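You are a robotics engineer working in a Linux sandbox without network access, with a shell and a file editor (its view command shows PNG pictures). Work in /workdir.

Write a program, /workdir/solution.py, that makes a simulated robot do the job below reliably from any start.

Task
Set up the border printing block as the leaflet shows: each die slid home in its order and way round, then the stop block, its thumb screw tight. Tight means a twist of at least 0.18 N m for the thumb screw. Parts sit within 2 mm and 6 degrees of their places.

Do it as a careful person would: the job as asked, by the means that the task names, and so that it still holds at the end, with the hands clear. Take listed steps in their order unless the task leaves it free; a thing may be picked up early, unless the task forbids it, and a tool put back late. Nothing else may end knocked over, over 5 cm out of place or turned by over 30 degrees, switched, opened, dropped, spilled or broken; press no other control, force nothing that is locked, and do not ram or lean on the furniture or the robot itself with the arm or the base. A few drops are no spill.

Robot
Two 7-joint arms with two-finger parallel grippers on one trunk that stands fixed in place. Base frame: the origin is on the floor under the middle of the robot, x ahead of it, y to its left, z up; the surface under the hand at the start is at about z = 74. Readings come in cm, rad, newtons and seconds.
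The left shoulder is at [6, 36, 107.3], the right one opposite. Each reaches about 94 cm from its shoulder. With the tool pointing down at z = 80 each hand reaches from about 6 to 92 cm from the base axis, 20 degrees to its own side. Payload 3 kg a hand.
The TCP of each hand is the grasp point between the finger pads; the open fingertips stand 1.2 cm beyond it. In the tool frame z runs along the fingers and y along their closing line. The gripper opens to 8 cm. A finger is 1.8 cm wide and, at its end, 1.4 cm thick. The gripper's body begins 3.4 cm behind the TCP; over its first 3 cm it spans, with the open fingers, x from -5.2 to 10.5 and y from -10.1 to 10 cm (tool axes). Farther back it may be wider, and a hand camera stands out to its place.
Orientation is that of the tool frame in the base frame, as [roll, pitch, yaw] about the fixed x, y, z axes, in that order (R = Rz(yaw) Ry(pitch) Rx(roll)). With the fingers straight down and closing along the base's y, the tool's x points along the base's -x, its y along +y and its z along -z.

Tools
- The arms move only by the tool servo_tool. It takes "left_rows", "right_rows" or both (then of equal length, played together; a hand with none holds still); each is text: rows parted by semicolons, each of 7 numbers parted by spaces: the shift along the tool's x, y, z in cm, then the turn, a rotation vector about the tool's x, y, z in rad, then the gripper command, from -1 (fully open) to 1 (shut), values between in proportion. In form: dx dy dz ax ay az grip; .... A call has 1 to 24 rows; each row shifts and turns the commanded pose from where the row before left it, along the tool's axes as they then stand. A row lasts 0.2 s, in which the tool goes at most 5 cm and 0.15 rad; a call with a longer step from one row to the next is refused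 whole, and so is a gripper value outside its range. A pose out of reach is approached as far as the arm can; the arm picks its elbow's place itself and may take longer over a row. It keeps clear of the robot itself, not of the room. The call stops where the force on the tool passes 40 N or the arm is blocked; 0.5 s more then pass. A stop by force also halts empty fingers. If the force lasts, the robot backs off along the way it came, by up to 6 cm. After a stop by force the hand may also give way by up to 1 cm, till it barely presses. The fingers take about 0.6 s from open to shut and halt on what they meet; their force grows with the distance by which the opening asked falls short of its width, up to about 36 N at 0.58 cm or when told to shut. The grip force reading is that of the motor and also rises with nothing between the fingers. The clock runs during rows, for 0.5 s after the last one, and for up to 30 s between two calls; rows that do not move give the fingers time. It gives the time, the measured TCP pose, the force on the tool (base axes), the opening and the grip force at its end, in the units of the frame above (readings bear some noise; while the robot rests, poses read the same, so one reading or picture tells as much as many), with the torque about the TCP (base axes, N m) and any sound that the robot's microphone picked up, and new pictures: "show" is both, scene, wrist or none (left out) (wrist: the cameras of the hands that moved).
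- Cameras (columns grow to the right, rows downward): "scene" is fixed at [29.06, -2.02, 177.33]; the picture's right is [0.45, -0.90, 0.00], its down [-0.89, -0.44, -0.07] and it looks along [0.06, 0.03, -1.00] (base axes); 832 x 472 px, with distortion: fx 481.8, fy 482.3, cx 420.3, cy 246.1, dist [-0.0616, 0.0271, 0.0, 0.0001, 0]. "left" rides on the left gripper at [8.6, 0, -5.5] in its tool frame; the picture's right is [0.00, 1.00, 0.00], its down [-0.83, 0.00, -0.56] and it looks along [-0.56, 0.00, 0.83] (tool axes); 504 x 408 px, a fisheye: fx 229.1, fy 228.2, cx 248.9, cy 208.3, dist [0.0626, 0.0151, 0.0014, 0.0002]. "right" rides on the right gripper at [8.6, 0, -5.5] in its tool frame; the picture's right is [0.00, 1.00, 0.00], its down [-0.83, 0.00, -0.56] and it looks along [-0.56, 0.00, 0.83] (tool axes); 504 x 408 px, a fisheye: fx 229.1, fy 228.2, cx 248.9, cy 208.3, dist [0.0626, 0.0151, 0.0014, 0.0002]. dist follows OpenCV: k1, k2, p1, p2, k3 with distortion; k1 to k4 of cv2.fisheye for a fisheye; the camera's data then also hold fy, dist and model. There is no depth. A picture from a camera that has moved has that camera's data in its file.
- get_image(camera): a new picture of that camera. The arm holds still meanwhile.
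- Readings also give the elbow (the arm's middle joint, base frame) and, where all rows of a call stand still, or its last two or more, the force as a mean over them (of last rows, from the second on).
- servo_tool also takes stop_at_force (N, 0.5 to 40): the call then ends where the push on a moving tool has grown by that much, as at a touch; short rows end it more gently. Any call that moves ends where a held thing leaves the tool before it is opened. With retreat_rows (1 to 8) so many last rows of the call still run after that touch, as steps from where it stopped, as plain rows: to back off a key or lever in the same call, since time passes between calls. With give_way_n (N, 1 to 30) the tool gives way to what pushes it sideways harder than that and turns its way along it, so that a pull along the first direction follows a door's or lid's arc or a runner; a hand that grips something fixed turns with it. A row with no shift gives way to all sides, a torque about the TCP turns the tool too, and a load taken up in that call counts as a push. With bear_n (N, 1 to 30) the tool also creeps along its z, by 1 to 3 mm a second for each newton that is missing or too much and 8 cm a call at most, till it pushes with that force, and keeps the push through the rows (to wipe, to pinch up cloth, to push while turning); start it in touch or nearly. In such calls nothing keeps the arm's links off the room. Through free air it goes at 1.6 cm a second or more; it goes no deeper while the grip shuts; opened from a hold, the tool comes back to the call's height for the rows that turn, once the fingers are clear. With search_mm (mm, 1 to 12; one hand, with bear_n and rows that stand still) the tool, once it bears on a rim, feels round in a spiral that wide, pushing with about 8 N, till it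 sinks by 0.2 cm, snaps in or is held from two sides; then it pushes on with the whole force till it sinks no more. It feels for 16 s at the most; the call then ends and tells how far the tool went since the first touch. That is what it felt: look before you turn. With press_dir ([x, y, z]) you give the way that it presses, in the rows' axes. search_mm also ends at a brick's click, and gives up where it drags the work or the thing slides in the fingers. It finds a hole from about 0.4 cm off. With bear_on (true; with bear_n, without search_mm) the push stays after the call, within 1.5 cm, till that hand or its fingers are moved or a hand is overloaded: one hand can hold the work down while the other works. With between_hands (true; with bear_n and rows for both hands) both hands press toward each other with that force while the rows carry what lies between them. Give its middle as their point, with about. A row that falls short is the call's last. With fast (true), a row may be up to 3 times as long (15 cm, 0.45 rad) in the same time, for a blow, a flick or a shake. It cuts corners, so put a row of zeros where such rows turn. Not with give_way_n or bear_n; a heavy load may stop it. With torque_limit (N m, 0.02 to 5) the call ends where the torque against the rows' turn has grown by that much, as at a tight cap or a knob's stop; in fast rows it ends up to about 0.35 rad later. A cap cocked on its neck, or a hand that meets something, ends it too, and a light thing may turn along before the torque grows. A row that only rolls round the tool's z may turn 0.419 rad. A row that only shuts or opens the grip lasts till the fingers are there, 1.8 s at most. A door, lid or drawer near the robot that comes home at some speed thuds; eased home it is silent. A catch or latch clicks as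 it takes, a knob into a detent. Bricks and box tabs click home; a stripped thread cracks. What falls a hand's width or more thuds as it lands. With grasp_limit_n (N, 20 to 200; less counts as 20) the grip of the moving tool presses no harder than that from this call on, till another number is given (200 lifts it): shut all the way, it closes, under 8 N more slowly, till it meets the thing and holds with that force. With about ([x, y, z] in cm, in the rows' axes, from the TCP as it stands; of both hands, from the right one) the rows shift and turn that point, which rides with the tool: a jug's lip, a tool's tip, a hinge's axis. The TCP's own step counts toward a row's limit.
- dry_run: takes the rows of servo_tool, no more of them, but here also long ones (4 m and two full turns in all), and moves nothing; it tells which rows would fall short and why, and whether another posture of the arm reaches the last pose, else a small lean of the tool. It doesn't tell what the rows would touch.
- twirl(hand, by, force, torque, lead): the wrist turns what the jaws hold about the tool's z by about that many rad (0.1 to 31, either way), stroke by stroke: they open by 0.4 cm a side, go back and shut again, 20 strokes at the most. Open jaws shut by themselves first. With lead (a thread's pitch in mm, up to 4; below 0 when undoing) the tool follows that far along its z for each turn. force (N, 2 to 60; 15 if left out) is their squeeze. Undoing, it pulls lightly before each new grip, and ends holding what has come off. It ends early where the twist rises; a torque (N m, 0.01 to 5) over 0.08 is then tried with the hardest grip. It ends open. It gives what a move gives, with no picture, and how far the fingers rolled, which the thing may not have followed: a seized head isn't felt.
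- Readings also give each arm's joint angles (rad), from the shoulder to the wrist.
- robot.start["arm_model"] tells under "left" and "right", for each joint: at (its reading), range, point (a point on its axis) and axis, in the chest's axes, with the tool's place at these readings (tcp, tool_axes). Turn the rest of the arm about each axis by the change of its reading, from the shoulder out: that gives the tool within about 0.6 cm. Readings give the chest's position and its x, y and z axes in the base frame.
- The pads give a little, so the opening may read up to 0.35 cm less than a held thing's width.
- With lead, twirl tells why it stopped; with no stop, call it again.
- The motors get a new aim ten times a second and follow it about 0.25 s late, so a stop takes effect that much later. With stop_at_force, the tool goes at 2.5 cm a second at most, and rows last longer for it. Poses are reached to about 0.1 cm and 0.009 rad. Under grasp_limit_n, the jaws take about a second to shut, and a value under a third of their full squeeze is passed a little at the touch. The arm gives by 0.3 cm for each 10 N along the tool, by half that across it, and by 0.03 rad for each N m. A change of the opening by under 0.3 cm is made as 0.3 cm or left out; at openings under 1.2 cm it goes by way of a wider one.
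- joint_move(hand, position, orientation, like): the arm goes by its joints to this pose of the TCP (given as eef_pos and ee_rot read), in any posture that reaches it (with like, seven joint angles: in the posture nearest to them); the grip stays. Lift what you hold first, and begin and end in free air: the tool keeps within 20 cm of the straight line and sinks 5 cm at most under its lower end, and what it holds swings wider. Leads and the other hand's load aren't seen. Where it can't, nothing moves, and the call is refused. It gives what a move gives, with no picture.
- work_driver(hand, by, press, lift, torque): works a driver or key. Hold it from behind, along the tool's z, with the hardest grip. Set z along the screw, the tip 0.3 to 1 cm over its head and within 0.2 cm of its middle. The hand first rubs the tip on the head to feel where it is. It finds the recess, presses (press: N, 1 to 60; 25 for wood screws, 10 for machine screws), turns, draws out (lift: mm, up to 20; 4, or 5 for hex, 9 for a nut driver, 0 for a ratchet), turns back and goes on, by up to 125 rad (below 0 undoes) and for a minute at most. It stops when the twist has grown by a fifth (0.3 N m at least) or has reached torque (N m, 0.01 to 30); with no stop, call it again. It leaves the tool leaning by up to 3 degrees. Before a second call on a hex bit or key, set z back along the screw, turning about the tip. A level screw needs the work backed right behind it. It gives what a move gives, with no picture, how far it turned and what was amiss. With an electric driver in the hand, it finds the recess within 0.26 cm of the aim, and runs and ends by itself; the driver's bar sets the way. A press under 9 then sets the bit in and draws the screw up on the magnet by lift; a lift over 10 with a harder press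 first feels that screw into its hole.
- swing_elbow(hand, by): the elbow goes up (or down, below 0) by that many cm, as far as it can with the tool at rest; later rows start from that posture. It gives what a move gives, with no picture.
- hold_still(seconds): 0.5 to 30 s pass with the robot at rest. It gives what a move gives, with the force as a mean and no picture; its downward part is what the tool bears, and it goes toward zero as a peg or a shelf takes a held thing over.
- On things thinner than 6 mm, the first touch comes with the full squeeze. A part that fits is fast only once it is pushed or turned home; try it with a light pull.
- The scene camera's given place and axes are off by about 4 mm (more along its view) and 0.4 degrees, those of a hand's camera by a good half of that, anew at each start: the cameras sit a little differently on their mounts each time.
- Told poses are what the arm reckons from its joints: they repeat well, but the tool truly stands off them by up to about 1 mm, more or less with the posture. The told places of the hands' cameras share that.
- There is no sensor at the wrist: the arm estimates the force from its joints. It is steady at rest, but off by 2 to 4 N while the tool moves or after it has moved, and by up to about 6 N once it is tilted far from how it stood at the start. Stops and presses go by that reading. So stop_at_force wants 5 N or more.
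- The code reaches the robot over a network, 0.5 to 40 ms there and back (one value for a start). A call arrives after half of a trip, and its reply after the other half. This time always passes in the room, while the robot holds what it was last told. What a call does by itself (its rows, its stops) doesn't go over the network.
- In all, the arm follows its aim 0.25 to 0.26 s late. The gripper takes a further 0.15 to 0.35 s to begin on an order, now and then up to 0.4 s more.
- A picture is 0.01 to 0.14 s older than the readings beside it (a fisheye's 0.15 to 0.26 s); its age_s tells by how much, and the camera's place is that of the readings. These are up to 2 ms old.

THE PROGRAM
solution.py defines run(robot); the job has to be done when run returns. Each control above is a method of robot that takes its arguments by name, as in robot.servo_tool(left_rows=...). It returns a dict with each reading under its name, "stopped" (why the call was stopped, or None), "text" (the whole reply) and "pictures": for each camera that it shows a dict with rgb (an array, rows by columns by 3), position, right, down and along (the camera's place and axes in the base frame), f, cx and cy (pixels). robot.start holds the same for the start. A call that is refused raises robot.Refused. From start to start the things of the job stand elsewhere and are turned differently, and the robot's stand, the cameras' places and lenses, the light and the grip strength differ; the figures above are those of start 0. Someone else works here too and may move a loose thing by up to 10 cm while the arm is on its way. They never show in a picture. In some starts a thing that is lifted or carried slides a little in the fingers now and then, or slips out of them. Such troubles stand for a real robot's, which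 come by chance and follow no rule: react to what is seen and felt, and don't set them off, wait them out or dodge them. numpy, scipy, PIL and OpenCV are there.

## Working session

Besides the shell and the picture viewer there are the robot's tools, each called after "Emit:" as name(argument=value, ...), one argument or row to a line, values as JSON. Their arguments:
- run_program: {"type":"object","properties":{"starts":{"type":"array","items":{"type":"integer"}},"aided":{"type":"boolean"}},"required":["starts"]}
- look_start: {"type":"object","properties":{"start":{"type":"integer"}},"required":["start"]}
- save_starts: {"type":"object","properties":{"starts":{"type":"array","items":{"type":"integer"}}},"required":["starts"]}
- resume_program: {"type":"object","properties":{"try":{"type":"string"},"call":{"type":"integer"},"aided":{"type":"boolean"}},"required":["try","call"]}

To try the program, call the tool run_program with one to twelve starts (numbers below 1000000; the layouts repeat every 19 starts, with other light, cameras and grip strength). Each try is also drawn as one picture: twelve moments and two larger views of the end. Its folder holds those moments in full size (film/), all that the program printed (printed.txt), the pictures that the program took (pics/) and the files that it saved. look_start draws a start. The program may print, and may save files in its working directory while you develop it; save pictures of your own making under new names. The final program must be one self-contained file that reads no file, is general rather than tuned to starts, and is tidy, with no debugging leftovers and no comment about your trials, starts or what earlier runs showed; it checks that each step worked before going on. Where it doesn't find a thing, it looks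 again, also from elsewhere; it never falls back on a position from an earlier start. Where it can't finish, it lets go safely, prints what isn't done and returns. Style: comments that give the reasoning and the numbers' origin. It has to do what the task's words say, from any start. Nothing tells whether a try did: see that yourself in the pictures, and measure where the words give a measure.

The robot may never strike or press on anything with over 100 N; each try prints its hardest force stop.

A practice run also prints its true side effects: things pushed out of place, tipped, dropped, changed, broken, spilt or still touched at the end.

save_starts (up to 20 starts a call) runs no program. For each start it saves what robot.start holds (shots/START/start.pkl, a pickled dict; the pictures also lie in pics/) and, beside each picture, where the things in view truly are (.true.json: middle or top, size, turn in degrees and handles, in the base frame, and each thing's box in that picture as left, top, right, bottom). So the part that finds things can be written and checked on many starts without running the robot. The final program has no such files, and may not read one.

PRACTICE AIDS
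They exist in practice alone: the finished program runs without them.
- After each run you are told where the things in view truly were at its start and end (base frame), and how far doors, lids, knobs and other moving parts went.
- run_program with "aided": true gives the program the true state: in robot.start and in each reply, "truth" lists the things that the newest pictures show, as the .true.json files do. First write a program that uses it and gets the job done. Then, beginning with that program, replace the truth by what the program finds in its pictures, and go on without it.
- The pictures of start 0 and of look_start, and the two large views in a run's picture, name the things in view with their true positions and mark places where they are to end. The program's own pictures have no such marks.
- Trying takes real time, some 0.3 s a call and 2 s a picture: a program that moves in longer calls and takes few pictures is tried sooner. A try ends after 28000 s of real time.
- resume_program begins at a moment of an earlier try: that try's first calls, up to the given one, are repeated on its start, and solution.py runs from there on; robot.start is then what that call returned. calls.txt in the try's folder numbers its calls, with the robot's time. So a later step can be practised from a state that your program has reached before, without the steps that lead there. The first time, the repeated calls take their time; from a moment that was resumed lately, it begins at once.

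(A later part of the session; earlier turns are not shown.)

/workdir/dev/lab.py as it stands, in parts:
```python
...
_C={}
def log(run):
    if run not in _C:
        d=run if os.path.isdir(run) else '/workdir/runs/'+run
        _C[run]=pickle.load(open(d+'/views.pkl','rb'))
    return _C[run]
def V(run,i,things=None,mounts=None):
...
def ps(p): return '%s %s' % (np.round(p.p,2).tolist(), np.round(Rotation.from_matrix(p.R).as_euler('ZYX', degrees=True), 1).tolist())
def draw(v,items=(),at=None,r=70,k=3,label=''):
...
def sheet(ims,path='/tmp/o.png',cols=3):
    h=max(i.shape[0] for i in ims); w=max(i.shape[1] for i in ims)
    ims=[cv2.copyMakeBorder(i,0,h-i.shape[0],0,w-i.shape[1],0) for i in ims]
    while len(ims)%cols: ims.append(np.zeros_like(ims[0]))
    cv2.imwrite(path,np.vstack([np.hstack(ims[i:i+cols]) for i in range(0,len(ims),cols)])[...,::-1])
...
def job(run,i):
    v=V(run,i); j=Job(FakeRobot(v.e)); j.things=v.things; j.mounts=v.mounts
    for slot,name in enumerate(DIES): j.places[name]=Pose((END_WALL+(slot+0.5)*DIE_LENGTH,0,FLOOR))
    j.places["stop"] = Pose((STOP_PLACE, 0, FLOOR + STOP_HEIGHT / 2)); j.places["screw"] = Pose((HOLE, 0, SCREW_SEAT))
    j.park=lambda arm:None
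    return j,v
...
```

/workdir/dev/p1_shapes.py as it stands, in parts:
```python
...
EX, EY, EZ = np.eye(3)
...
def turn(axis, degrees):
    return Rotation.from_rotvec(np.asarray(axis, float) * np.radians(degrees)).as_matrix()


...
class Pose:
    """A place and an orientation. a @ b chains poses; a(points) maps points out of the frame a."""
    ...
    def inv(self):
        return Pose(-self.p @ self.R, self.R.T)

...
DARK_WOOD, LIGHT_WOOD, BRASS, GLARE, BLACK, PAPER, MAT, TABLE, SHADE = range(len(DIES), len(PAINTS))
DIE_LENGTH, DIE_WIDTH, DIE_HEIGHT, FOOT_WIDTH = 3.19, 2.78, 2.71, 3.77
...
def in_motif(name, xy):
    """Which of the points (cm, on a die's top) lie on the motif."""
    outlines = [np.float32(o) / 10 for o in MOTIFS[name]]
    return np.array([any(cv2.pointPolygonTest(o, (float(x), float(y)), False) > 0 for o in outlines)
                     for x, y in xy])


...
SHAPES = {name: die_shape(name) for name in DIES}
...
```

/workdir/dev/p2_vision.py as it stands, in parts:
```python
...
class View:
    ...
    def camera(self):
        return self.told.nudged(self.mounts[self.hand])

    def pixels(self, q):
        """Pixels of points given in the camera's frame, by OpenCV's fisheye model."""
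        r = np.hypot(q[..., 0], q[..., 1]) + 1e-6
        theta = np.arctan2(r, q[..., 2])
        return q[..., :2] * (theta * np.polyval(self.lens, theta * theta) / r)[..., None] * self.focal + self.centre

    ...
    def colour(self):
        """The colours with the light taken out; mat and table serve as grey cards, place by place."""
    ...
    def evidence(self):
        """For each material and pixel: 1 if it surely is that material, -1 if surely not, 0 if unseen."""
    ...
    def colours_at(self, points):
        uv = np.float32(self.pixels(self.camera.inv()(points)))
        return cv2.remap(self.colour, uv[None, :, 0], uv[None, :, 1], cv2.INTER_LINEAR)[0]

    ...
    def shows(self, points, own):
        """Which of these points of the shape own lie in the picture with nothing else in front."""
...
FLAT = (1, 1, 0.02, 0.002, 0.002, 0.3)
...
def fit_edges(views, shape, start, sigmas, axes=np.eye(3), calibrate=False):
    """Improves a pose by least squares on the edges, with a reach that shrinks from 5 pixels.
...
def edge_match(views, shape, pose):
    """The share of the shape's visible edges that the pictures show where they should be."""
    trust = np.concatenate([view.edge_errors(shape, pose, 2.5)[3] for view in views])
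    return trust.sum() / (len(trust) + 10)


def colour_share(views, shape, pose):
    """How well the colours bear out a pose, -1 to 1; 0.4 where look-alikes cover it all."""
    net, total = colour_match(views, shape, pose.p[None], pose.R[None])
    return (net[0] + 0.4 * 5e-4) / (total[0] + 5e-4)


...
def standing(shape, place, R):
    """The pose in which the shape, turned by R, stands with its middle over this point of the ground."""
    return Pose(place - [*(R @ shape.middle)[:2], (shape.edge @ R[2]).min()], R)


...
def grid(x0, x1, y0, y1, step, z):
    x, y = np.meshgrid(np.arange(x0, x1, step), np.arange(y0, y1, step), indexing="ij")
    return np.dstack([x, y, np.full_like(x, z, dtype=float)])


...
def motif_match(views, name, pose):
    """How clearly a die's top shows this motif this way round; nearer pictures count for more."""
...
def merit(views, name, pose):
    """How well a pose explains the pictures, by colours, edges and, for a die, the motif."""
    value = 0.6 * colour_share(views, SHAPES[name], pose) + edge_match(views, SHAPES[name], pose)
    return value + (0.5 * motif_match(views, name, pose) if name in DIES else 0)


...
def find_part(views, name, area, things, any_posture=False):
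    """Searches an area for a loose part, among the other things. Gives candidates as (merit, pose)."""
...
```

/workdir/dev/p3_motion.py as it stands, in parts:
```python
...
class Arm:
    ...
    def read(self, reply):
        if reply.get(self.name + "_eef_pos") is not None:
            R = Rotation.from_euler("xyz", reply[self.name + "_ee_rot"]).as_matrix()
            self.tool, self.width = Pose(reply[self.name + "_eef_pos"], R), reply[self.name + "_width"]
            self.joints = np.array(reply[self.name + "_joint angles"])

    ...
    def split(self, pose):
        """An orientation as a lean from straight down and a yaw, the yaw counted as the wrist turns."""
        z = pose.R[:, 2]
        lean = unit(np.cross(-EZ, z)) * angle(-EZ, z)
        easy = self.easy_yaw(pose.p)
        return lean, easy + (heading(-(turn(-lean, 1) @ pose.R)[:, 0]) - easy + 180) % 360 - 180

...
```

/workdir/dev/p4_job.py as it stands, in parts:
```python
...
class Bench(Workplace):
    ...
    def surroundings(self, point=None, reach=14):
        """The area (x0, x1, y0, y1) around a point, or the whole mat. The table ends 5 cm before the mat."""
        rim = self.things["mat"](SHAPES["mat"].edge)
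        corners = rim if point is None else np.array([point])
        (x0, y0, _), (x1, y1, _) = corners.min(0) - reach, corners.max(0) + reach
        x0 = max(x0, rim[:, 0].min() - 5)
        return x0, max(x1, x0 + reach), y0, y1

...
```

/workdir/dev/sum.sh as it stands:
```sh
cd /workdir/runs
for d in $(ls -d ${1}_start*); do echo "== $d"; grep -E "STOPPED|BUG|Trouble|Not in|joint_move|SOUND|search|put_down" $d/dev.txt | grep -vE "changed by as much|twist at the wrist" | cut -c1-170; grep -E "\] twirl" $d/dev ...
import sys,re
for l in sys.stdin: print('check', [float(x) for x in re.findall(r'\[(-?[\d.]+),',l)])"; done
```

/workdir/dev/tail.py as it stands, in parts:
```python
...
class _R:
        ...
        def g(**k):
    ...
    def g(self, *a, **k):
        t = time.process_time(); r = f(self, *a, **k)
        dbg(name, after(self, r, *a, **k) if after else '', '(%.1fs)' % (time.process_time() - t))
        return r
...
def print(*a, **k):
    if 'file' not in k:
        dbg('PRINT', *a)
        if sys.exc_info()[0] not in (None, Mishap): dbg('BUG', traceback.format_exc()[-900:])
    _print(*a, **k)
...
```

Emit:
run_program(
  starts=[52,53,54,55,56,57,58,59],
  aided=true,
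)

```text
start 52: the program ran to its end; ended at 1360 s after 792 calls; force stops 0; side effects: none; picture: runs/020_start52/film.png
truly, at the start (base frame, cm): lotus die middle [47.5, -37.4, 76.2], turned 140.0 degrees; fish die middle [60.9, 23.1, 76.2], turned -94.0 degrees; elephant die middle [53.9, -36.7, 76.2], turned -13.0 degrees; leaf die middle [42.7, 3.8, 76.2], turned 54.0 degrees; sun die middle [71.6, -1.5, 76.2], turned -117.0 degrees; stop block middle [45.3, -11.2, 75.5], turned -167.0 degrees; thumb screw middle [42.0, -3.4, 76.1], turned 14.0 degrees; screw rest middle [49.5, 19.0, 75.7], turned -90.0 degrees; grey project board middle [56.5, -9.0, 74.4], turned -90.0 degrees; die holder middle [59.5, -9.0, 76.0], turned -90.0 degrees
truly, at the end (base frame, cm): lotus die middle [59.6, 1.0, 77.6], turned -91.0 degrees; fish die middle [59.6, -2.2, 77.6], turned -91.0 degrees; elephant die middle [59.5, -5.4, 77.6], turned -91.0 degrees; leaf die middle [59.5, -8.6, 77.6], turned -91.0 degrees; sun die middle [59.5, -11.8, 77.6], turned -91.0 degrees; stop block middle [59.4, -16.3, 76.9], turned -91.0 degrees; thumb screw middle [47.0, 0.3, 75.7], turned 51.0 degrees
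Trouble: the right camera's pictures do not agree
The leaflet shows: lotus, fish, elephant, leaf, sun
Trouble: the leaf sits badly in the fingers
Trouble: the screw does not go through the stop block
Trouble: no hand gets at the screw
Trouble: no hand gets at the screw
Trouble: no hand gets at the screw
Trouble: no hand gets at the screw
Trouble: no hand gets at the screw
Trouble: no hand gets at the screw
Trouble: no hand gets at the screw
Trouble: no hand gets at the screw
Not in place or not tight: screw
clock 1359.7 calls 792 views 176

start 53: the program ran to its end; ended at 1010 s after 471 calls; force stops 1, the hardest at 40 N; side effects: none; picture: runs/020_start53/film.png
truly, at the start (base frame, cm): lotus die middle [32.1, -13.3, 76.2], turned 150.0 degrees; fish die middle [32.5, 7.5, 76.2], turned 146.0 degrees; elephant die middle [41.4, -19.4, 76.2], turned 22.0 degrees; leaf die middle [27.4, -1.8, 76.2], turned -164.0 degrees; sun die middle [25.4, 9.7, 76.2], turned -140.0 degrees; stop block middle [55.3, 2.3, 75.5], turned -119.0 degrees; thumb screw middle [54.4, 15.5, 76.1], turned 154.0 degrees; die holder middle [44.5, 6.0, 76.0], turned -90.0 degrees; grey project board middle [41.5, 6.0, 74.4], turned -90.0 degrees; screw rest middle [34.5, 34.0, 75.7], turned -90.0 degrees; printing block leaflet middle [75.2, 0.3, 87.3], turned -83.0 degrees
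truly, at the end (base frame, cm): lotus die middle [44.5, 17.2, 77.6], turned -90.0 degrees; fish die middle [44.6, 14.0, 77.6], turned -90.0 degrees; elephant die middle [44.5, 10.8, 77.6], turned -90.0 degrees; leaf die middle [44.5, 7.6, 77.6], turned -90.0 degrees; sun die middle [44.5, 4.4, 77.6], turned 90.0 degrees; stop block middle [44.5, -0.2, 76.9], turned -91.0 degrees; thumb screw middle [44.5, -1.6, 77.1], turned 71.0 degrees; screw rest middle [34.6, 34.0, 75.7], turned -90.0 degrees
The leaflet shows: lotus, fish, elephant, leaf, sun
Trouble: the sun sticks in the channel
Trouble: the stop sticks in the channel
The block is set up.
clock 1009.6 calls 471 views 88

start 54: the program ran to its end; ended at 951 s after 424 calls; force stops 0; side effects: none; picture: runs/020_start54/film.png
truly, at the start (base frame, cm): lotus die middle [47.6, -19.3, 76.2], turned 23.0 degrees; fish die middle [45.4, 3.1, 76.2], turned -96.0 degrees; elephant die middle [49.3, -28.5, 76.2], turned -42.0 degrees; leaf die middle [38.8, 4.8, 76.2], turned -25.0 degrees; sun die middle [62.1, -5.0, 76.2], turned 102.0 degrees; stop block middle [38.9, -5.4, 75.5], turned 60.0 degrees; thumb screw middle [38.9, 26.8, 76.1], turned 99.0 degrees; die holder middle [54.5, 1.0, 76.0], turned -90.0 degrees; grey project board middle [51.5, 1.0, 74.4], turned -90.0 degrees; screw rest middle [44.5, 29.0, 75.7], turned -90.0 degrees; printing block leaflet middle [85.3, -7.0, 87.3], turned -107.0 degrees
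truly, at the end (base frame, cm): lotus die middle [54.3, 10.6, 77.6], turned -90.0 degrees; fish die middle [54.3, 7.4, 77.6], turned -90.0 degrees; elephant die middle [54.4, 4.2, 77.6], turned -90.0 degrees; leaf die middle [54.3, 1.0, 77.6], turned -90.0 degrees; sun die middle [54.3, -2.3, 77.6], turned 90.0 degrees; stop block middle [54.3, -6.9, 76.9], turned -89.0 degrees; thumb screw middle [54.4, -8.2, 77.1], turned 88.0 degrees; screw rest middle [44.6, 29.0, 75.7], turned -90.0 degrees
The leaflet shows: lotus, fish, elephant, leaf, sun
Trouble: the leaf slipped out
The block is set up.
clock 950.6 calls 424 views 82

start 55: the program ran to its end; ended at 1111 s after 439 calls; force stops 0; side effects: none; picture: runs/020_start55/film.png
truly, at the start (base frame, cm): lotus die middle [56.2, -21.9, 76.2], turned 60.0 degrees; fish die middle [52.7, 17.0, 76.2], turned 52.0 degrees; elephant die middle [54.0, -36.4, 76.2], turned 95.0 degrees; leaf die middle [45.7, 14.9, 76.2], turned -109.0 degrees; sun die middle [41.7, 21.0, 76.2], turned 114.0 degrees; stop block middle [48.3, -1.9, 75.5], turned -179.0 degrees; thumb screw middle [52.6, 29.2, 76.1], turned 174.0 degrees; screw rest middle [49.5, 24.0, 75.7], turned -90.0 degrees; printing block leaflet middle [88.3, -11.7, 87.3], turned -96.0 degrees; die holder middle [59.5, -4.0, 76.0], turned -90.0 degrees; grey project board middle [56.5, -4.0, 74.4], turned -90.0 degrees
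truly, at the end (base frame, cm): lotus die middle [59.0, 5.8, 77.6], turned -91.0 degrees; fish die middle [59.0, 2.6, 77.6], turned -91.0 degrees; elephant die middle [58.9, -0.6, 77.6], turned -91.0 degrees; leaf die middle [58.8, -3.8, 77.6], turned -91.0 degrees; sun die middle [58.8, -7.0, 77.6], turned 89.0 degrees; stop block middle [58.7, -11.6, 76.9], turned -90.0 degrees; thumb screw middle [58.7, -13.0, 77.1], turned 56.0 degrees; screw rest middle [49.6, 24.0, 75.7], turned -90.0 degrees
The leaflet shows: lotus, fish, elephant, leaf, sun
The block is set up.
clock 1110.6 calls 439 views 84

start 56: the program ran to its end; ended at 1060 s after 481 calls; force stops 0; side effects: none; picture: runs/020_start56/film.png
truly, at the start (base frame, cm): lotus die middle [45.0, -28.1, 76.2], turned -34.0 degrees; fish die middle [64.0, 27.4, 76.2], turned -37.0 degrees; elephant die middle [44.8, -34.8, 76.2], turned -86.0 degrees; leaf die middle [42.7, 9.6, 76.2], turned 158.0 degrees; sun die middle [56.1, 31.5, 75.9], turned 13.0 degrees; stop block middle [63.6, -9.5, 75.5], turned 43.0 degrees; thumb screw middle [39.5, 3.4, 76.1], turned 118.0 degrees; die holder middle [54.5, -4.0, 76.0], turned -90.0 degrees; grey project board middle [51.5, -4.0, 74.4], turned -90.0 degrees; printing block leaflet middle [83.2, -14.8, 87.3], turned -101.0 degrees; screw rest middle [44.5, 24.0, 75.7], turned -90.0 degrees
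truly, at the end (base frame, cm): lotus die middle [54.4, 6.7, 77.6], turned -89.0 degrees; fish die middle [54.4, 3.5, 77.6], turned -89.0 degrees; elephant die middle [54.5, 0.3, 77.6], turned -89.0 degrees; leaf die middle [54.5, -2.9, 77.6], turned -89.0 degrees; sun die middle [54.5, -6.1, 77.6], turned -89.0 degrees; stop block middle [54.6, -10.6, 76.9], turned -90.0 degrees; thumb screw middle [54.6, -12.0, 77.1], turned 59.0 degrees; screw rest middle [44.5, 24.0, 75.7], turned -90.0 degrees
The leaflet shows: lotus, fish, elephant, leaf, sun
Trouble: the holder is not where it was
Trouble: the elephant slipped out
The block is set up.
clock 1059.9 calls 481 views 92

start 57: the program ran to its end; ended at 1052 s after 611 calls; force stops 0; side effects: none; picture: runs/020_start57/film.png
truly, at the start (base frame, cm): lotus die middle [48.3, -21.5, 76.2], turned 140.0 degrees; fish die middle [40.9, 16.7, 76.2], turned -114.0 degrees; elephant die middle [39.7, -26.4, 76.2], turned 4.0 degrees; leaf die middle [39.2, 1.3, 76.2], turned -129.0 degrees; sun die middle [48.0, 25.8, 76.2], turned 96.0 degrees; stop block middle [63.3, -25.0, 75.5], turned -121.0 degrees; thumb screw middle [38.6, 8.4, 76.1], turned -86.0 degrees; screw rest middle [39.5, 29.0, 75.7], turned -90.0 degrees; printing block leaflet middle [80.4, -2.1, 87.3], turned -93.0 degrees; die holder middle [49.5, 1.0, 76.0], turned -90.0 degrees; grey project board middle [46.5, 1.0, 74.4], turned -90.0 degrees
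truly, at the end (base frame, cm): lotus die middle [49.7, 11.3, 77.6], turned -89.0 degrees; fish die middle [49.7, 8.1, 77.6], turned -89.0 degrees; elephant die middle [49.8, 4.9, 77.6], turned -89.0 degrees; leaf die middle [49.8, 1.7, 77.6], turned -89.0 degrees; sun die middle [49.8, -1.5, 77.6], turned 91.0 degrees; stop block middle [49.8, -6.1, 76.9], turned -90.0 degrees; thumb screw middle [39.4, 0.4, 75.7], turned 124.0 degrees; screw rest middle [39.5, 29.0, 75.7], turned -90.0 degrees
The leaflet shows: lotus, fish, elephant, leaf, sun
Trouble: the elephant slipped out
Trouble: the screw slipped out
Trouble: no hand gets at the screw
Trouble: no hand gets at the screw
Trouble: no hand gets at the screw
Trouble: no hand gets at the screw
Trouble: no hand gets at the screw
Trouble: no hand gets at the screw
Trouble: no hand gets at the screw
Trouble: no hand gets at the screw
Not in place or not tight: screw
clock 1051.5 calls 611 views 136

start 58: the program ran to its end; ended at 1056 s after 612 calls; force stops 1, the hardest at 40 N; side effects: none; picture: runs/020_start58/film.png
truly, at the start (base frame, cm): lotus die middle [52.2, -20.6, 76.2], turned 63.0 degrees; fish die middle [68.9, 21.5, 76.2], turned 152.0 degrees; elephant die middle [45.6, -7.7, 76.2], turned -24.0 degrees; leaf die middle [41.3, 9.9, 76.2], turned 71.0 degrees; sun die middle [73.8, 0.5, 76.0], turned -96.0 degrees; stop block middle [51.5, 7.2, 75.5], turned -43.0 degrees; thumb screw middle [45.7, 33.4, 76.1], turned 22.0 degrees; screw rest middle [49.5, 39.0, 75.7], turned -90.0 degrees; die holder middle [59.5, 11.0, 76.0], turned -90.0 degrees; grey project board middle [56.5, 11.0, 74.4], turned -90.0 degrees; printing block leaflet middle [90.5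, 10.6, 87.3], turned -83.0 degrees
truly, at the end (base frame, cm): lotus die middle [59.5, 20.5, 77.6], turned -89.0 degrees; fish die middle [59.5, 17.3, 77.6], turned -89.0 degrees; elephant die middle [59.6, 14.1, 77.6], turned -89.0 degrees; leaf die middle [59.6, 10.9, 77.6], turned -89.0 degrees; sun die middle [59.7, 7.7, 77.6], turned 91.0 degrees; stop block middle [59.7, 3.2, 76.9], turned -89.0 degrees; thumb screw middle [49.0, 1.2, 75.7], turned 46.0 degrees; screw rest middle [49.5, 39.0, 75.7], turned -90.0 degrees
The leaflet shows: lotus, fish, elephant, leaf, sun
Trouble: the screw slipped out
Trouble: no hand gets at the screw
Trouble: no hand gets at the screw
Trouble: no hand gets at the screw
Trouble: no hand gets at the screw
Trouble: no hand gets at the screw
Trouble: no hand gets at the screw
Trouble: no hand gets at the screw
Trouble: no hand gets at the screw
Not in place or not tight: screw
clock 1055.7 calls 612 views 136

start 59: the program ran to its end; ended at 2191 s after 863 calls; force stops 0; side effects: none; picture: runs/020_start59/film.png
truly, at the start (base frame, cm): lotus die middle [54.8, -21.9, 76.2], turned 46.0 degrees; fish die middle [77.2, 18.6, 76.2], turned -119.0 degrees; elephant die middle [59.1, -14.4, 76.2], turned -1.0 degrees; leaf die middle [75.8, 8.3, 76.2], turned -15.0 degrees; sun die middle [48.3, 38.9, 76.2], turned -71.0 degrees; stop block middle [46.2, -8.5, 75.5], turned 8.0 degrees; thumb screw middle [59.4, 36.8, 76.1], turned -132.0 degrees; screw rest middle [54.5, 34.0, 75.7], turned -90.0 degrees; die holder middle [64.5, 6.0, 76.0], turned -90.0 degrees; grey project board middle [61.5, 6.0, 74.4], turned -90.0 degrees; printing block leaflet middle [93.5, 1.2, 87.3], turned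 -84.0 degrees
truly, at the end (base frame, cm): lotus die middle [64.5, 15.2, 77.6], turned -90.0 degrees; fish die middle [46.2, 3.3, 76.4], turned 9.0 degrees; elephant die middle [59.1, -14.4, 76.2], turned -1.0 degrees; leaf die middle [75.8, 8.3, 76.2], turned -15.0 degrees; sun die middle [48.3, 38.9, 76.2], turned -71.0 degrees; stop block middle [46.2, -8.5, 75.5], turned 7.0 degrees; thumb screw middle [59.2, 37.0, 76.1], turned 138.0 degrees; screw rest middle [54.5, 34.0, 75.7], turned -90.0 degrees
The leaflet shows: lotus, fish, elephant, leaf, sun
Trouble: the fish slipped out
Trouble: the fish slipped out
Trouble: no hand gets at the fish
Trouble: no hand gets at the fish
Trouble: no hand gets at the fish
Trouble: no hand gets at the fish
Trouble: no hand gets at the fish
Trouble: no hand gets at the fish
Not in place or not tight: fish, elephant, leaf, sun, stop, screw
clock 2190.8 calls 863 views 305
```

```bash
cd /workdir; sh dev/sum.sh 020 | grep -v "no hand gets"; for s in 57 58; do grep -n -A14 "screw slipped" runs/020_start$s/dev.txt | cut -c1-190; done
```

```text
== 020_start52
[30 62] joint_move left [0.29, -0.95, -0.7, 2.77, -0.58, 1.25, -0.92]
[68 107] PRINT Trouble: the right camera's pictures do not agree
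[198 355] joint_move right [-0.63, -0.77, 0.16, 2.81, 0.12, 1.09, -1.52]
[306 532] PRINT Trouble: the leaf sits badly in the fingers
[313 549] put_down  (0.2s)
[517 877] PRINT Trouble: the screw does not go through the stop block
[524 893] put_down  (0.1s)
[610 1037] joint_move right [-0.63, -0.77, 0.16, 2.81, 0.12, 1.09, -1.52]
[637 1081] joint_move right [-0.63, -0.77, 0.16, 2.81, 0.12, 1.09, -1.52]
[681 1165] joint_move right [-0.63, -0.77, 0.16, 2.81, 0.12, 1.09, -1.52]
[708 1210] joint_move right [-0.63, -0.77, 0.16, 2.81, 0.12, 1.09, -1.52]
[735 1254] joint_move right [-0.63, -0.77, 0.16, 2.81, 0.12, 1.09, -1.52]
[779 1337] joint_move right [-0.63, -0.77, 0.16, 2.81, 0.12, 1.09, -1.52]
[792 1360] PRINT Not in place or not tight: screw

== 020_start53
[267 479] PRINT Trouble: the sun sticks in the channel
[322 559] PRINT Trouble: the stop sticks in the channel
[323 560] STOPPED servo_tool stopped in row 1 (right hand): the force on the tool passed its limit at 40 N (the reading [[-0.6, 0.8, -0.7], 4.14, [1.5, 0.8, 0.5], 5.13]
[398 651] JOINTS joint_move left [0.143, -0.871, -0.576, 2.786, -0.468, 1.178, -1.026]
[398 651] joint_move left [0.13, -0.86, -0.56, 2.79, -0.46, 1.18, -1.03]
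12.497 12.497 12.497 3.526 4.625 
check [-0.02, 0.01, 0.03, 0.06, 0.07, 0.12, 0.09]
== 020_start54
[28 58] joint_move left [0.21, -0.9, -0.63, 2.78, -0.52, 1.21, -0.98]
[201 368] STOPPED servo_tool stopped in row 7 (right hand): the held thing left the tool; the commanded pose is now the [[1.7, 0.1, -1.4], 8.0, [-1.2, -0.5, -0.1], 0.0]
[201 368] PRINT Trouble: the leaf slipped out
12.497 12.497 12.497 10.437 1.326 
check [-0.0, 0.04, 0.04, 0.07, 0.07, 0.17, 0.04]
== 020_start55
[28 58] joint_move left [0.2, -0.9, -0.63, 2.78, -0.51, 1.2, -0.99]
[360 631] joint_move left [0.2, -0.9, -0.63, 2.78, -0.51, 1.2, -0.99]
[439 1111] joint_move right [0.04, -0.82, -0.48, 2.79, -0.38, 1.14, -1.1]
9.25 12.497 12.497 10.873 6.632 12.497 
check [-0.02, -0.0, 0.02, 0.07, 0.08, 0.09, 0.05]
== 020_start56
[127 239] PRINT Trouble: the holder is not where it was
[184 334] STOPPED servo_tool stopped in row 11 (right hand): the held thing left the tool; the commanded pose is now th [[0.0, -0.2, 0.0], 4.11, [0.1, -0.6, 0.3], 0.0]
[184 334] PRINT Trouble: the elephant slipped out
12.497 12.497 12.497 12.147 3.438 
check [0.03, 0.01, 0.02, 0.03, 0.02, 0.03, 0.05]
== 020_start57
[165 306] STOPPED servo_tool stopped in row 7 (right hand): the held thing left the tool; the commanded pose is now the [[-0.7, -0.4, 1.5], 4.11, [-1.1, -2.3, 4.1], 0.39]
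[165 306] PRINT Trouble: the elephant slipped out
[334 571] STOPPED servo_tool stopped in row 15 (right hand): the held thing left the tool; the commanded pose is now th [[0.4, -1.0, 0.7], 4.11, [0.1, -0.8, 1.6], 0.0]
[334 571] PRINT Trouble: the screw slipped out
[528 906] JOINTS joint_move right [0.051, -0.827, -0.492, 2.789, -0.391, 1.148, -1.091]
[528 906] joint_move right [0.04, -0.83, -0.48, 2.79, -0.39, 1.14, -1.09]
[598 1029] joint_move right [0.04, -0.83, -0.48, 2.79, -0.39, 1.14, -1.09]
[611 1052] PRINT Not in place or not tight: screw

== 020_start58
[28 55] joint_move left [0.12, -0.86, -0.56, 2.79, -0.45, 1.17, -1.04]
[254 458] put_down  (0.3s)
[314 546] STOPPED servo_tool stopped in row 1 (left hand): the force on the tool passed its limit at 40 N (the readings [[3.1, 0.5, 0.7], 4.48, [-0.6, -0.3, 1.0], 8.0]
[344 587] STOPPED servo_tool stopped in row 18 (left hand): the held thing left the tool; the commanded pose is now the [[3.9, -1.8, -0.5], 0.0, [-0.1, -0.5, -0.2], 8.0]
[344 587] PRINT Trouble: the screw slipped out
[433 746] JOINTS joint_move right [0.031, -0.819, -0.473, 2.789, -0.377, 1.145, -1.105]
[433 746] joint_move right [0.04, -0.83, -0.49, 2.79, -0.39, 1.14, -1.1]
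[503 872] joint_move right [0.04, -0.83, -0.49, 2.79, -0.39, 1.14, -1.1]
[556 955] joint_move right [0.04, -0.83, -0.49, 2.79, -0.39, 1.14, -1.1]
[612 1056] PRINT Not in place or not tight: screw

== 020_start59
[119 217] STOPPED servo_tool stopped in row 12 (left hand): the held thing left the tool; the commanded pose is now the [[0.3, 0.2, -0.2], 0.0, [-1.2, -1.3, 0.8], 8.01]
[119 217] PRINT Trouble: the fish slipped out
[141 252] put_down  (0.2s)
[170 324] STOPPED servo_tool stopped in row 12 (left hand): the held thing left the tool; the commanded pose is now the [[-1.2, -0.1, -0.1], 0.0, [0.4, 0.6, -0.8], 8.01]
[170 324] PRINT Trouble: the fish slipped out
[191 355] search  (112.9s)
[211 417] search  (106.4s)
[231 480] search  (63.7s)
[259 550] search  (99.2s)
[285 621] search  (63.1s)
[305 683] search  (58.3s)
[325 745] search  (61.2s)
[353 816] search  (64.8s)
[383 886] search  (71.8s)
[432 1023] search  (97.4s)
[457 1094] search  (98.6s)
[487 1162] search  (90.8s)
[508 1226] search  (85.7s)
[536 1296] search  (85.6s)
[556 1363] search  (72.5s)
[584 1434] search  (83.3s)
[612 1507] search  (110.2s)
[633 1571] search  (87.8s)
[653 1634] search  (77.3s)
[681 1706] search  (87.4s)
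[717 1780] search  (80.1s)
[763 1916] search  (91.7s)
[791 1989] search  (73.2s)
[819 2063] search  (83.1s)
[847 2135] search  (72.3s)
[863 2191] PRINT Not in place or not tight: fish, elephant, leaf, sun, stop, screw

165:[334 571] PRINT Trouble: the screw slipped out
166-[336 575] recover  (0.0s)
167-[339 580] plan screw left direct True cost 0.4 open 2.9 tool [36.57, 0.26, 76.33] [-173.4, 0.1, 180.0] (0.1s)
168-[342 585] JOINTS servo_tool left [2.655, -0.59, -1.883, 2.4, -0.885, 0.754, 0.686]
169-[343 585] track v71 True screw [39.62, -0.22, 76.08] [-34.4, 90.0, 171.1] ERR [0.22, -0.62, 0.38] yaw 124.0 tilt 64 0.55 (0.5s)
170-[344 585] plan screw left direct True cost 0.1 open 2.9 tool [40.43, -0.61, 76.33] [-25.6, -0.0, 180.0] (0.0s)
171-[348 592] track v72 True screw [39.44, 0.36, 75.68] [179.4, 65.0, -0.0] ERR [0.04, -0.04, -0.02] yaw 124.0 tilt 64 0.70 (0.7s)
172-[348 592] plan None (0.4s)
173-[348 592] plan None (0.4s)
174-[356 608] track v73 True screw [39.41, 0.36, 75.68] [179.1, 65.0, 0.0] ERR [0.01, -0.04, -0.02] yaw 124.0 tilt 64 0.73 (0.5s)
175-[356 608] plan None (0.4s)
176-[356 608] plan None (0.4s)
177-[360 614] track v74 True screw [39.4, 0.4, 75.68] [-180.0, 65.0, -0.0] ERR [0.0, -0.0, -0.02] yaw 124.0 tilt 64 0.88 (0.5s)
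178-[360 614] plan None (0.4s)
179-[360 614] plan None (0.4s)
158:[344 587] PRINT Trouble: the screw slipped out
159-[346 591] recover  (0.0s)
160-[346 591] plan None (0.2s)
161-[350 596] spot v72 screw [48.97, 1.18, 75.68] [96.7, 65.0, -0.0] ERR [-0.03, -0.02, -0.02] yaw 46.0 tilt 64 0.88 (0.6s)
162-[350 596] track v72 False screw [48.97, 1.18, 75.68] [96.7, 65.0, -0.0] ERR [-0.03, -0.02, -0.02] yaw 46.0 tilt 64 0.88 (1.1s)
163-[350 596] plan None (0.2s)
164-[356 608] track v73 True screw [49.04, 1.18, 75.68] [101.5, 65.0, 0.0] ERR [0.04, -0.02, -0.02] yaw 46.0 tilt 64 0.81 (0.4s)
165-[356 608] plan None (0.2s)
166-[356 608] plan None (0.3s)
167-[360 613] track v74 True screw [49.03, 1.2, 75.68] [100.9, 65.0, 0.0] ERR [0.03, 0.0, -0.02] yaw 46.0 tilt 64 0.76 (0.5s)
168-[360 613] plan None (0.2s)
169-[360 613] plan None (0.2s)
170-[367 625] track v75 True screw [49.01, 1.26, 75.68] [100.0, 65.0, 0.0] ERR [0.01, 0.06, -0.02] yaw 46.0 tilt 64 0.84 (0.4s)
171-[367 625] plan None (0.2s)
172-[367 625] plan None (0.3s)
```

```bash
cd /workdir; awk -F'[][ ]' '$2>=112 && $2<=235' runs/020_start59/dev.txt | grep -E "fish|put_down|search" | grep -v JOINTS | cut -c1-175 | head -50
```

```text
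[114 206] track v29 True fish [77.24, 18.65, 74.79] [-118.3, -0.0, 0.0] ERR [0.04, 0.05, -0.01] yaw -119.0 tilt 0 1.18 (1.3s)
[115 206] plan fish left direct False cost 6.9 open 5.6 tool [77.24, 18.65, 77.09] [151.7, 0.0, -180.0] (0.2s)
[118 215] grip fish 3.16 (0.0s)
[119 217] PRINT Trouble: the fish slipped out
[121 218] plan fish left direct False cost 6.9 open 5.6 tool [77.22, 18.59, 77.1] [151.3, 0.0, -180.0] (0.2s)
[125 222] track v30 True fish [76.91, 19.39, 74.8] [-118.8, -0.0, 0.0] ERR [0.01, 0.09, -0.0] yaw -119.0 tilt 0 1.11 (0.8s)
[126 222] plan fish left direct False cost 6.8 open 5.6 tool [76.91, 19.39, 77.1] [151.2, 0.0, -180.0] (0.2s)
[129 226] track v31 True fish [76.91, 19.38, 74.79] [-118.9, -0.0, 0.0] ERR [0.01, 0.08, -0.01] yaw -119.0 tilt 0 1.20 (1.5s)
[130 226] plan fish left direct False cost 6.8 open 5.6 tool [76.91, 19.38, 77.09] [151.1, 0.0, -180.0] (0.2s)
[133 235] grip fish 3.16 (0.0s)
[135 238] check_grasp v32 [-0.03, 0.06, 2.19] [-90.1, 0.1, -176.6] m 1.14 e 0.27 fish ERR [0.01, 0.01, 0.0] yaw -119.0 tilt 0 (0.6s)
[141 252] put_down  (0.2s)
[156 274] spot v33 fish [49.85, 3.11, 74.82] [-172.5, 0.0, 0.0] ERR [0.04, 0.01, 0.02] yaw -172.0 tilt 0 1.10 (12.5s)
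[157 274] plan fish left direct True cost 0.4 open 5.2 tool [49.84, 3.11, 77.37] [7.5, -0.0, 180.0] (0.0s)
[161 309] track v41 True fish [49.82, 3.08, 74.8] [-172.7, -0.0, 0.0] ERR [0.02, -0.02, -0.0] yaw -172.0 tilt 0 1.12 (0.7s)
[162 309] plan fish left direct True cost 0.0 open 5.2 tool [49.82, 3.08, 77.35] [7.3, 0.0, 180.0] (0.0s)
[165 313] track v42 True fish [49.8, 3.08, 74.8] [-172.2, -0.0, -0.0] ERR [-0.0, -0.02, -0.0] yaw -172.0 tilt 0 1.23 (1.1s)
[166 313] plan fish left direct True cost 0.0 open 5.2 tool [49.8, 3.08, 77.35] [7.8, 0.0, -180.0] (0.0s)
[169 321] grip fish 2.75 (0.0s)
[170 324] PRINT Trouble: the fish slipped out
[172 325] plan fish left direct True cost 0.0 open 5.2 tool [49.75, 3.12, 77.35] [8.1, 0.0, 180.0] (0.0s)
[176 328] spot v43 fish unknown (5.0s)
[176 328] track v43 False fish unknown (5.6s)
[191 355] spot v44 fish [75.33, 7.0, 76.76] [-17.8, -0.0, -103.0] ERR [29.55, 5.0, 0.05] yaw 9.0 tilt 90 0.50 (49.4s)
[191 355] search  (112.9s)
[192 355] plan fish left direct False cost 8.8 open 5.6 tool [75.8, 8.46, 77.2] [72.2, -2.0, 180.0] (0.4s)
[196 390] spot v52 fish unknown (5.1s)
[196 390] track v52 False fish unknown (5.7s)
[211 417] spot v53 fish [75.73, 8.29, 77.58] [-108.8, -0.0, 180.0] ERR [29.53, 4.99, -0.22] yaw 9.0 tilt 90 0.50 (41.6s)
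[211 417] search  (106.4s)
[212 417] plan fish left direct False cost 7.5 open 5.6 tool [75.73, 8.29, 76.68] [161.2, -0.0, -180.0] (0.3s)
[216 452] spot v61 fish unknown (5.6s)
[216 452] track v61 False fish unknown (6.3s)
[231 480] spot v62 fish [76.02, 8.26, 74.8] [-110.6, -0.0, 0.0] ERR [29.82, 4.96, -0.2] yaw 9.0 tilt 90 0.72 (10.2s)
[231 480] search  (63.7s)
[232 480] plan fish left direct True cost 1.4 open 5.2 tool [76.02, 8.26, 77.35] [69.4, 0.0, 180.0] (0.0s)
```

```bash
cd /workdir; cat > /tmp/a.py <<'E'
exec(open('/workdir/dev/lab.py').read())
run='020_start59'
ims=[]
c=np.array([46.2,3.3,76.4])
for i in [43]+list(range(44,52)):
    v=V(run,i); t=v.e['truth']['fish']
    u=v.pixels(v.camera.inv()(c[None]))[0]
    if v.shows(c[None],SHAPES['fish'])[0]: ims.append(draw(v,[],at=c,r=45 if i==43 else 25,k=4 if i==43 else 7,label=str(i)))
print(t)
sheet(ims[:6],cols=3)
E
python /tmp/a.py
```

```text
{'name': 'fish die', 'centre': [46.2, 3.3, 76.4], 'size': [3.2, 3.8, 2.9], 'yaw': 9.0, 'tilt': 90, 'foot_top_z': [74.8, 78.0]}
```

View /tmp/o.png

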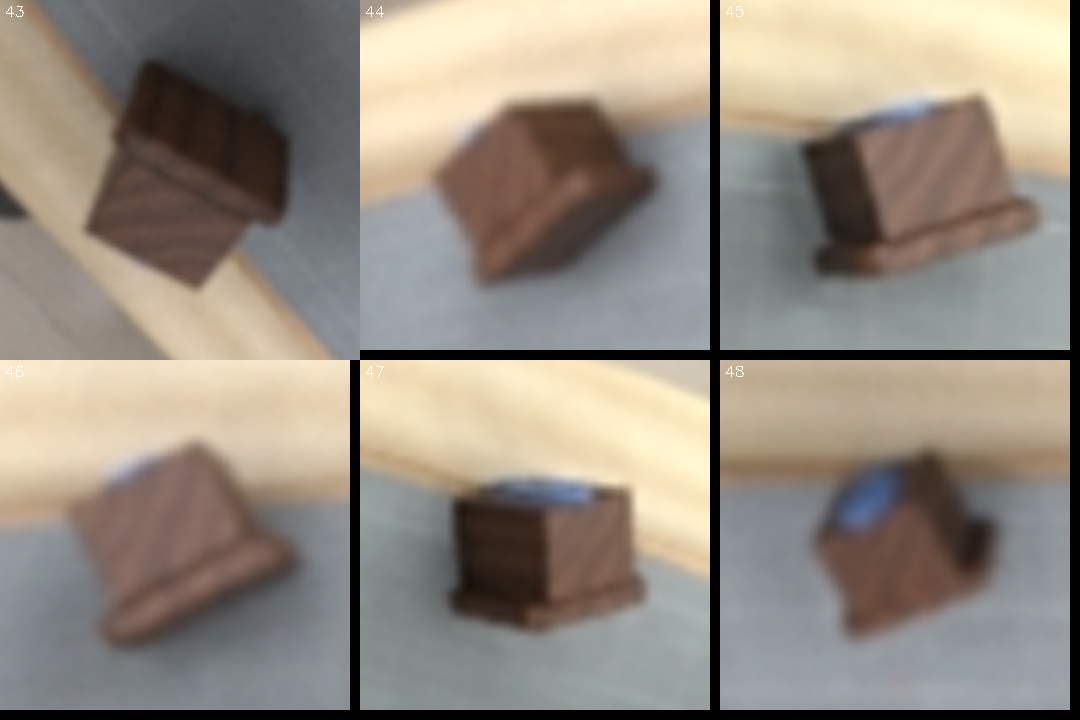

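```bash
cd /workdir; cat > /tmp/a.py <<'E'
exec(open('/workdir/dev/lab.py').read())
run='020_start59'
c=np.array([46.2,3.3,76.4])
j,v=job(run,43); last=j.things.pop('fish'); print(v.camera.p, last.p)
for anyp in (False,True):
    for s,p in find_part([v],'fish',j.surroundings(last.p),j.things,anyp):
        print(anyp,'%.2f'%s,ps(p),np.round(p(SHAPES['fish'].middle)-c,1),'c %.2f e %.2f m %.2f'%(colour_share([v],SHAPES['fish'],p),edge_match([v],SHAPES['fish'],p),motif_match([v],'fish',p)))
ims=[]
for yaw in (9,189):
  for sg in (90,-90):
    p=standing(SHAPES['fish'],np.array([46.2,3.3,74.8]),turn(EZ,yaw)@turn(EY,sg)); p=fit_edges([v],SHAPES['fish'],p,FLAT)
    print(yaw,sg,ps(p),'c %.2f e %.2f m %.2f'%(colour_share([v],SHAPES['fish'],p),edge_match([v],SHAPES['fish'],p),motif_match([v],'fish',p)), merit([v],'fish',p))
u=v.pixels(v.camera.inv()(c[None]))[0].astype(int); print(v.colour[u[1]-12:u[1]+13:6,u[0]].round(2), v.evidence[DARK_WOOD,u[1]-12:u[1]+13:6,u[0]].round(2))
E
python /tmp/a.py
```

```text
[54.2784498  10.56551132 92.90960713] [49.75032899  3.11768225 74.80111715]
False 0.12 [46.18, 3.21, 74.8] [23.5, -0.0, 0.0] [-0.  -0.1 -0.2] c -0.16 e 0.19 m 0.06
False 0.08 [63.91, 12.6, 77.3] [80.9, -15.9, 2.2] [17.7  8.9  2.2] c 0.36 e 0.04 m 0.00
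False -0.16 [64.29, 5.49, 76.66] [-89.8, 0.2, 8.9] [17.9  2.2  1.6] c -0.49 e 0.12 m 0.03
True 0.14 [46.5, 4.57, 76.39] [-42.0, -90.0, -170.8] [ 1.5  0.5 -0. ] c 0.00 e 0.14 m 0.00
True 0.31 [46.73, 3.68, 77.7] [-55.4, 0.7, 170.1] [ 0.3  0.3 -0.1] c 0.16 e 0.22 m 0.00
True 0.16 [47.68, 2.71, 76.4] [168.5, -90.0, 150.4] [ 0.4  0.3 -0. ] c 0.06 e 0.12 m 0.00
True 0.25 [46.08, 3.63, 77.51] [-69.6, -6.0, -116.7] [1.1 0.7 0.5] c 0.18 e 0.15 m 0.00
True 0.29 [47.8, 4.43, 76.68] [-55.1, 0.8, 76.0] [0.5 0.4 0.6] c 0.16 e 0.19 m 0.00
True 0.12 [46.18, 3.21, 74.8] [23.5, -0.0, 0.0] [-0.  -0.1 -0.2] c -0.16 e 0.19 m 0.06
True -0.01 [64.26, 12.73, 77.6] [-80.6, -0.0, 180.0] [18.1  9.4 -0.2] c 0.31 e 0.00 m 0.00
True -0.01 [65.32, 12.65, 76.4] [-160.7, -90.0, 170.3] [17.7  9.1 -0. ] c 0.32 e 0.00 m 0.00
9 90 [44.83, 3.19, 76.4] [37.1, 90.0, 27.4] c -0.18 e 0.10 m -0.17 -0.09381413622450435
9 -90 [47.51, 3.9, 76.39] [80.9, -90.0, -57.5] c 0.14 e 0.35 m 0.00 0.4289499867760553
189 90 [47.51, 3.9, 76.39] [-99.1, 90.0, 57.5] c 0.14 e 0.35 m 0.00 0.4289499867760552
189 -90 [44.84, 3.16, 76.4] [-124.5, -90.0, -46.2] c -0.17 e 0.09 m -0.15 -0.08539714767812674
[[-1.12  0.41  0.47]
 [-0.69  0.33  0.36]
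 [-0.45  0.3   0.3 ]
 [-0.35  0.28  0.29]
 [-0.35  0.27  0.28]] [ 0.97  0.72 -0.11 -0.55 -0.58]
```

```bash
cd /workdir; cat > /tmp/a.py <<'E'
exec(open('/workdir/dev/lab.py').read())
import re
rows=[]
for run in sorted(glob.glob('/workdir/runs/0[12][07]_start*')):
    if not os.path.exists(run+'/views.pkl') or '010_' in run: continue
    L=log(run); txt=open(run+'/dev.txt').read()
    for m in re.finditer(r'track v(\d+) True (lotus|fish|elephant|leaf|sun) \[(.*?)\] \[(.*?)\]',txt):
        i,name=int(m.group(1)),m.group(2)
        p=Pose(eval(m.group(3)),Rotation.from_euler('ZYX',eval(m.group(4)),degrees=True).as_matrix())
        if p.p[2]>75 or p.R[2,2]<0.99: continue
        v=V(run,i); g=grid(-1.35,1.4,-1.15,1.2,0.1,DIE_HEIGHT).reshape(-1,3)
        mask=ndimage.binary_dilation(in_motif(name,g[:,:2]).reshape(28,24),iterations=2).ravel()
        pts=p(g[~mask]); pts=pts[v.shows(pts,SHAPES[name])]
        if len(pts)<30: continue
        u=v.pixels(v.camera.inv()(pts)).round().astype(int)
        rows.append([int(run.split('start')[1]),*np.median(v.colours_at(pts),0),v.evidence[DARK_WOOD,u[:,1],u[:,0]].mean()])
    _C.clear()
a=np.array(rows); np.set_printoptions(precision=2,suppress=True)
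print(len(a)); 
for lo,hi in ((-3,-1.1),(-1.1,-0.9),(-0.9,-0.7),(-0.7,-0.55),(-0.55,-0.4),(-0.4,1)):
    b=a[(a[:,1]>lo)&(a[:,1]<=hi)]; print(lo,hi,len(b),b[:,1:].mean(0),b[:,1:].std(0))
E
python /tmp/a.py
```

```text
164
-3 -1.1 5 [-1.16  0.42  0.51  0.82] [0.04 0.02 0.04 0.06]
-1.1 -0.9 12 [-0.95  0.4   0.47  0.77] [0.04 0.04 0.07 0.11]
-0.9 -0.7 56 [-0.79  0.38  0.44  0.7 ] [0.06 0.05 0.08 0.12]
-0.7 -0.55 62 [-0.64  0.35  0.4   0.54] [0.04 0.05 0.1  0.16]
-0.55 -0.4 21 [-0.48  0.29  0.3   0.13] [0.05 0.04 0.08 0.26]
-0.4 1 8 [-0.35  0.25  0.25 -0.34] [0.03 0.03 0.03 0.13]
```

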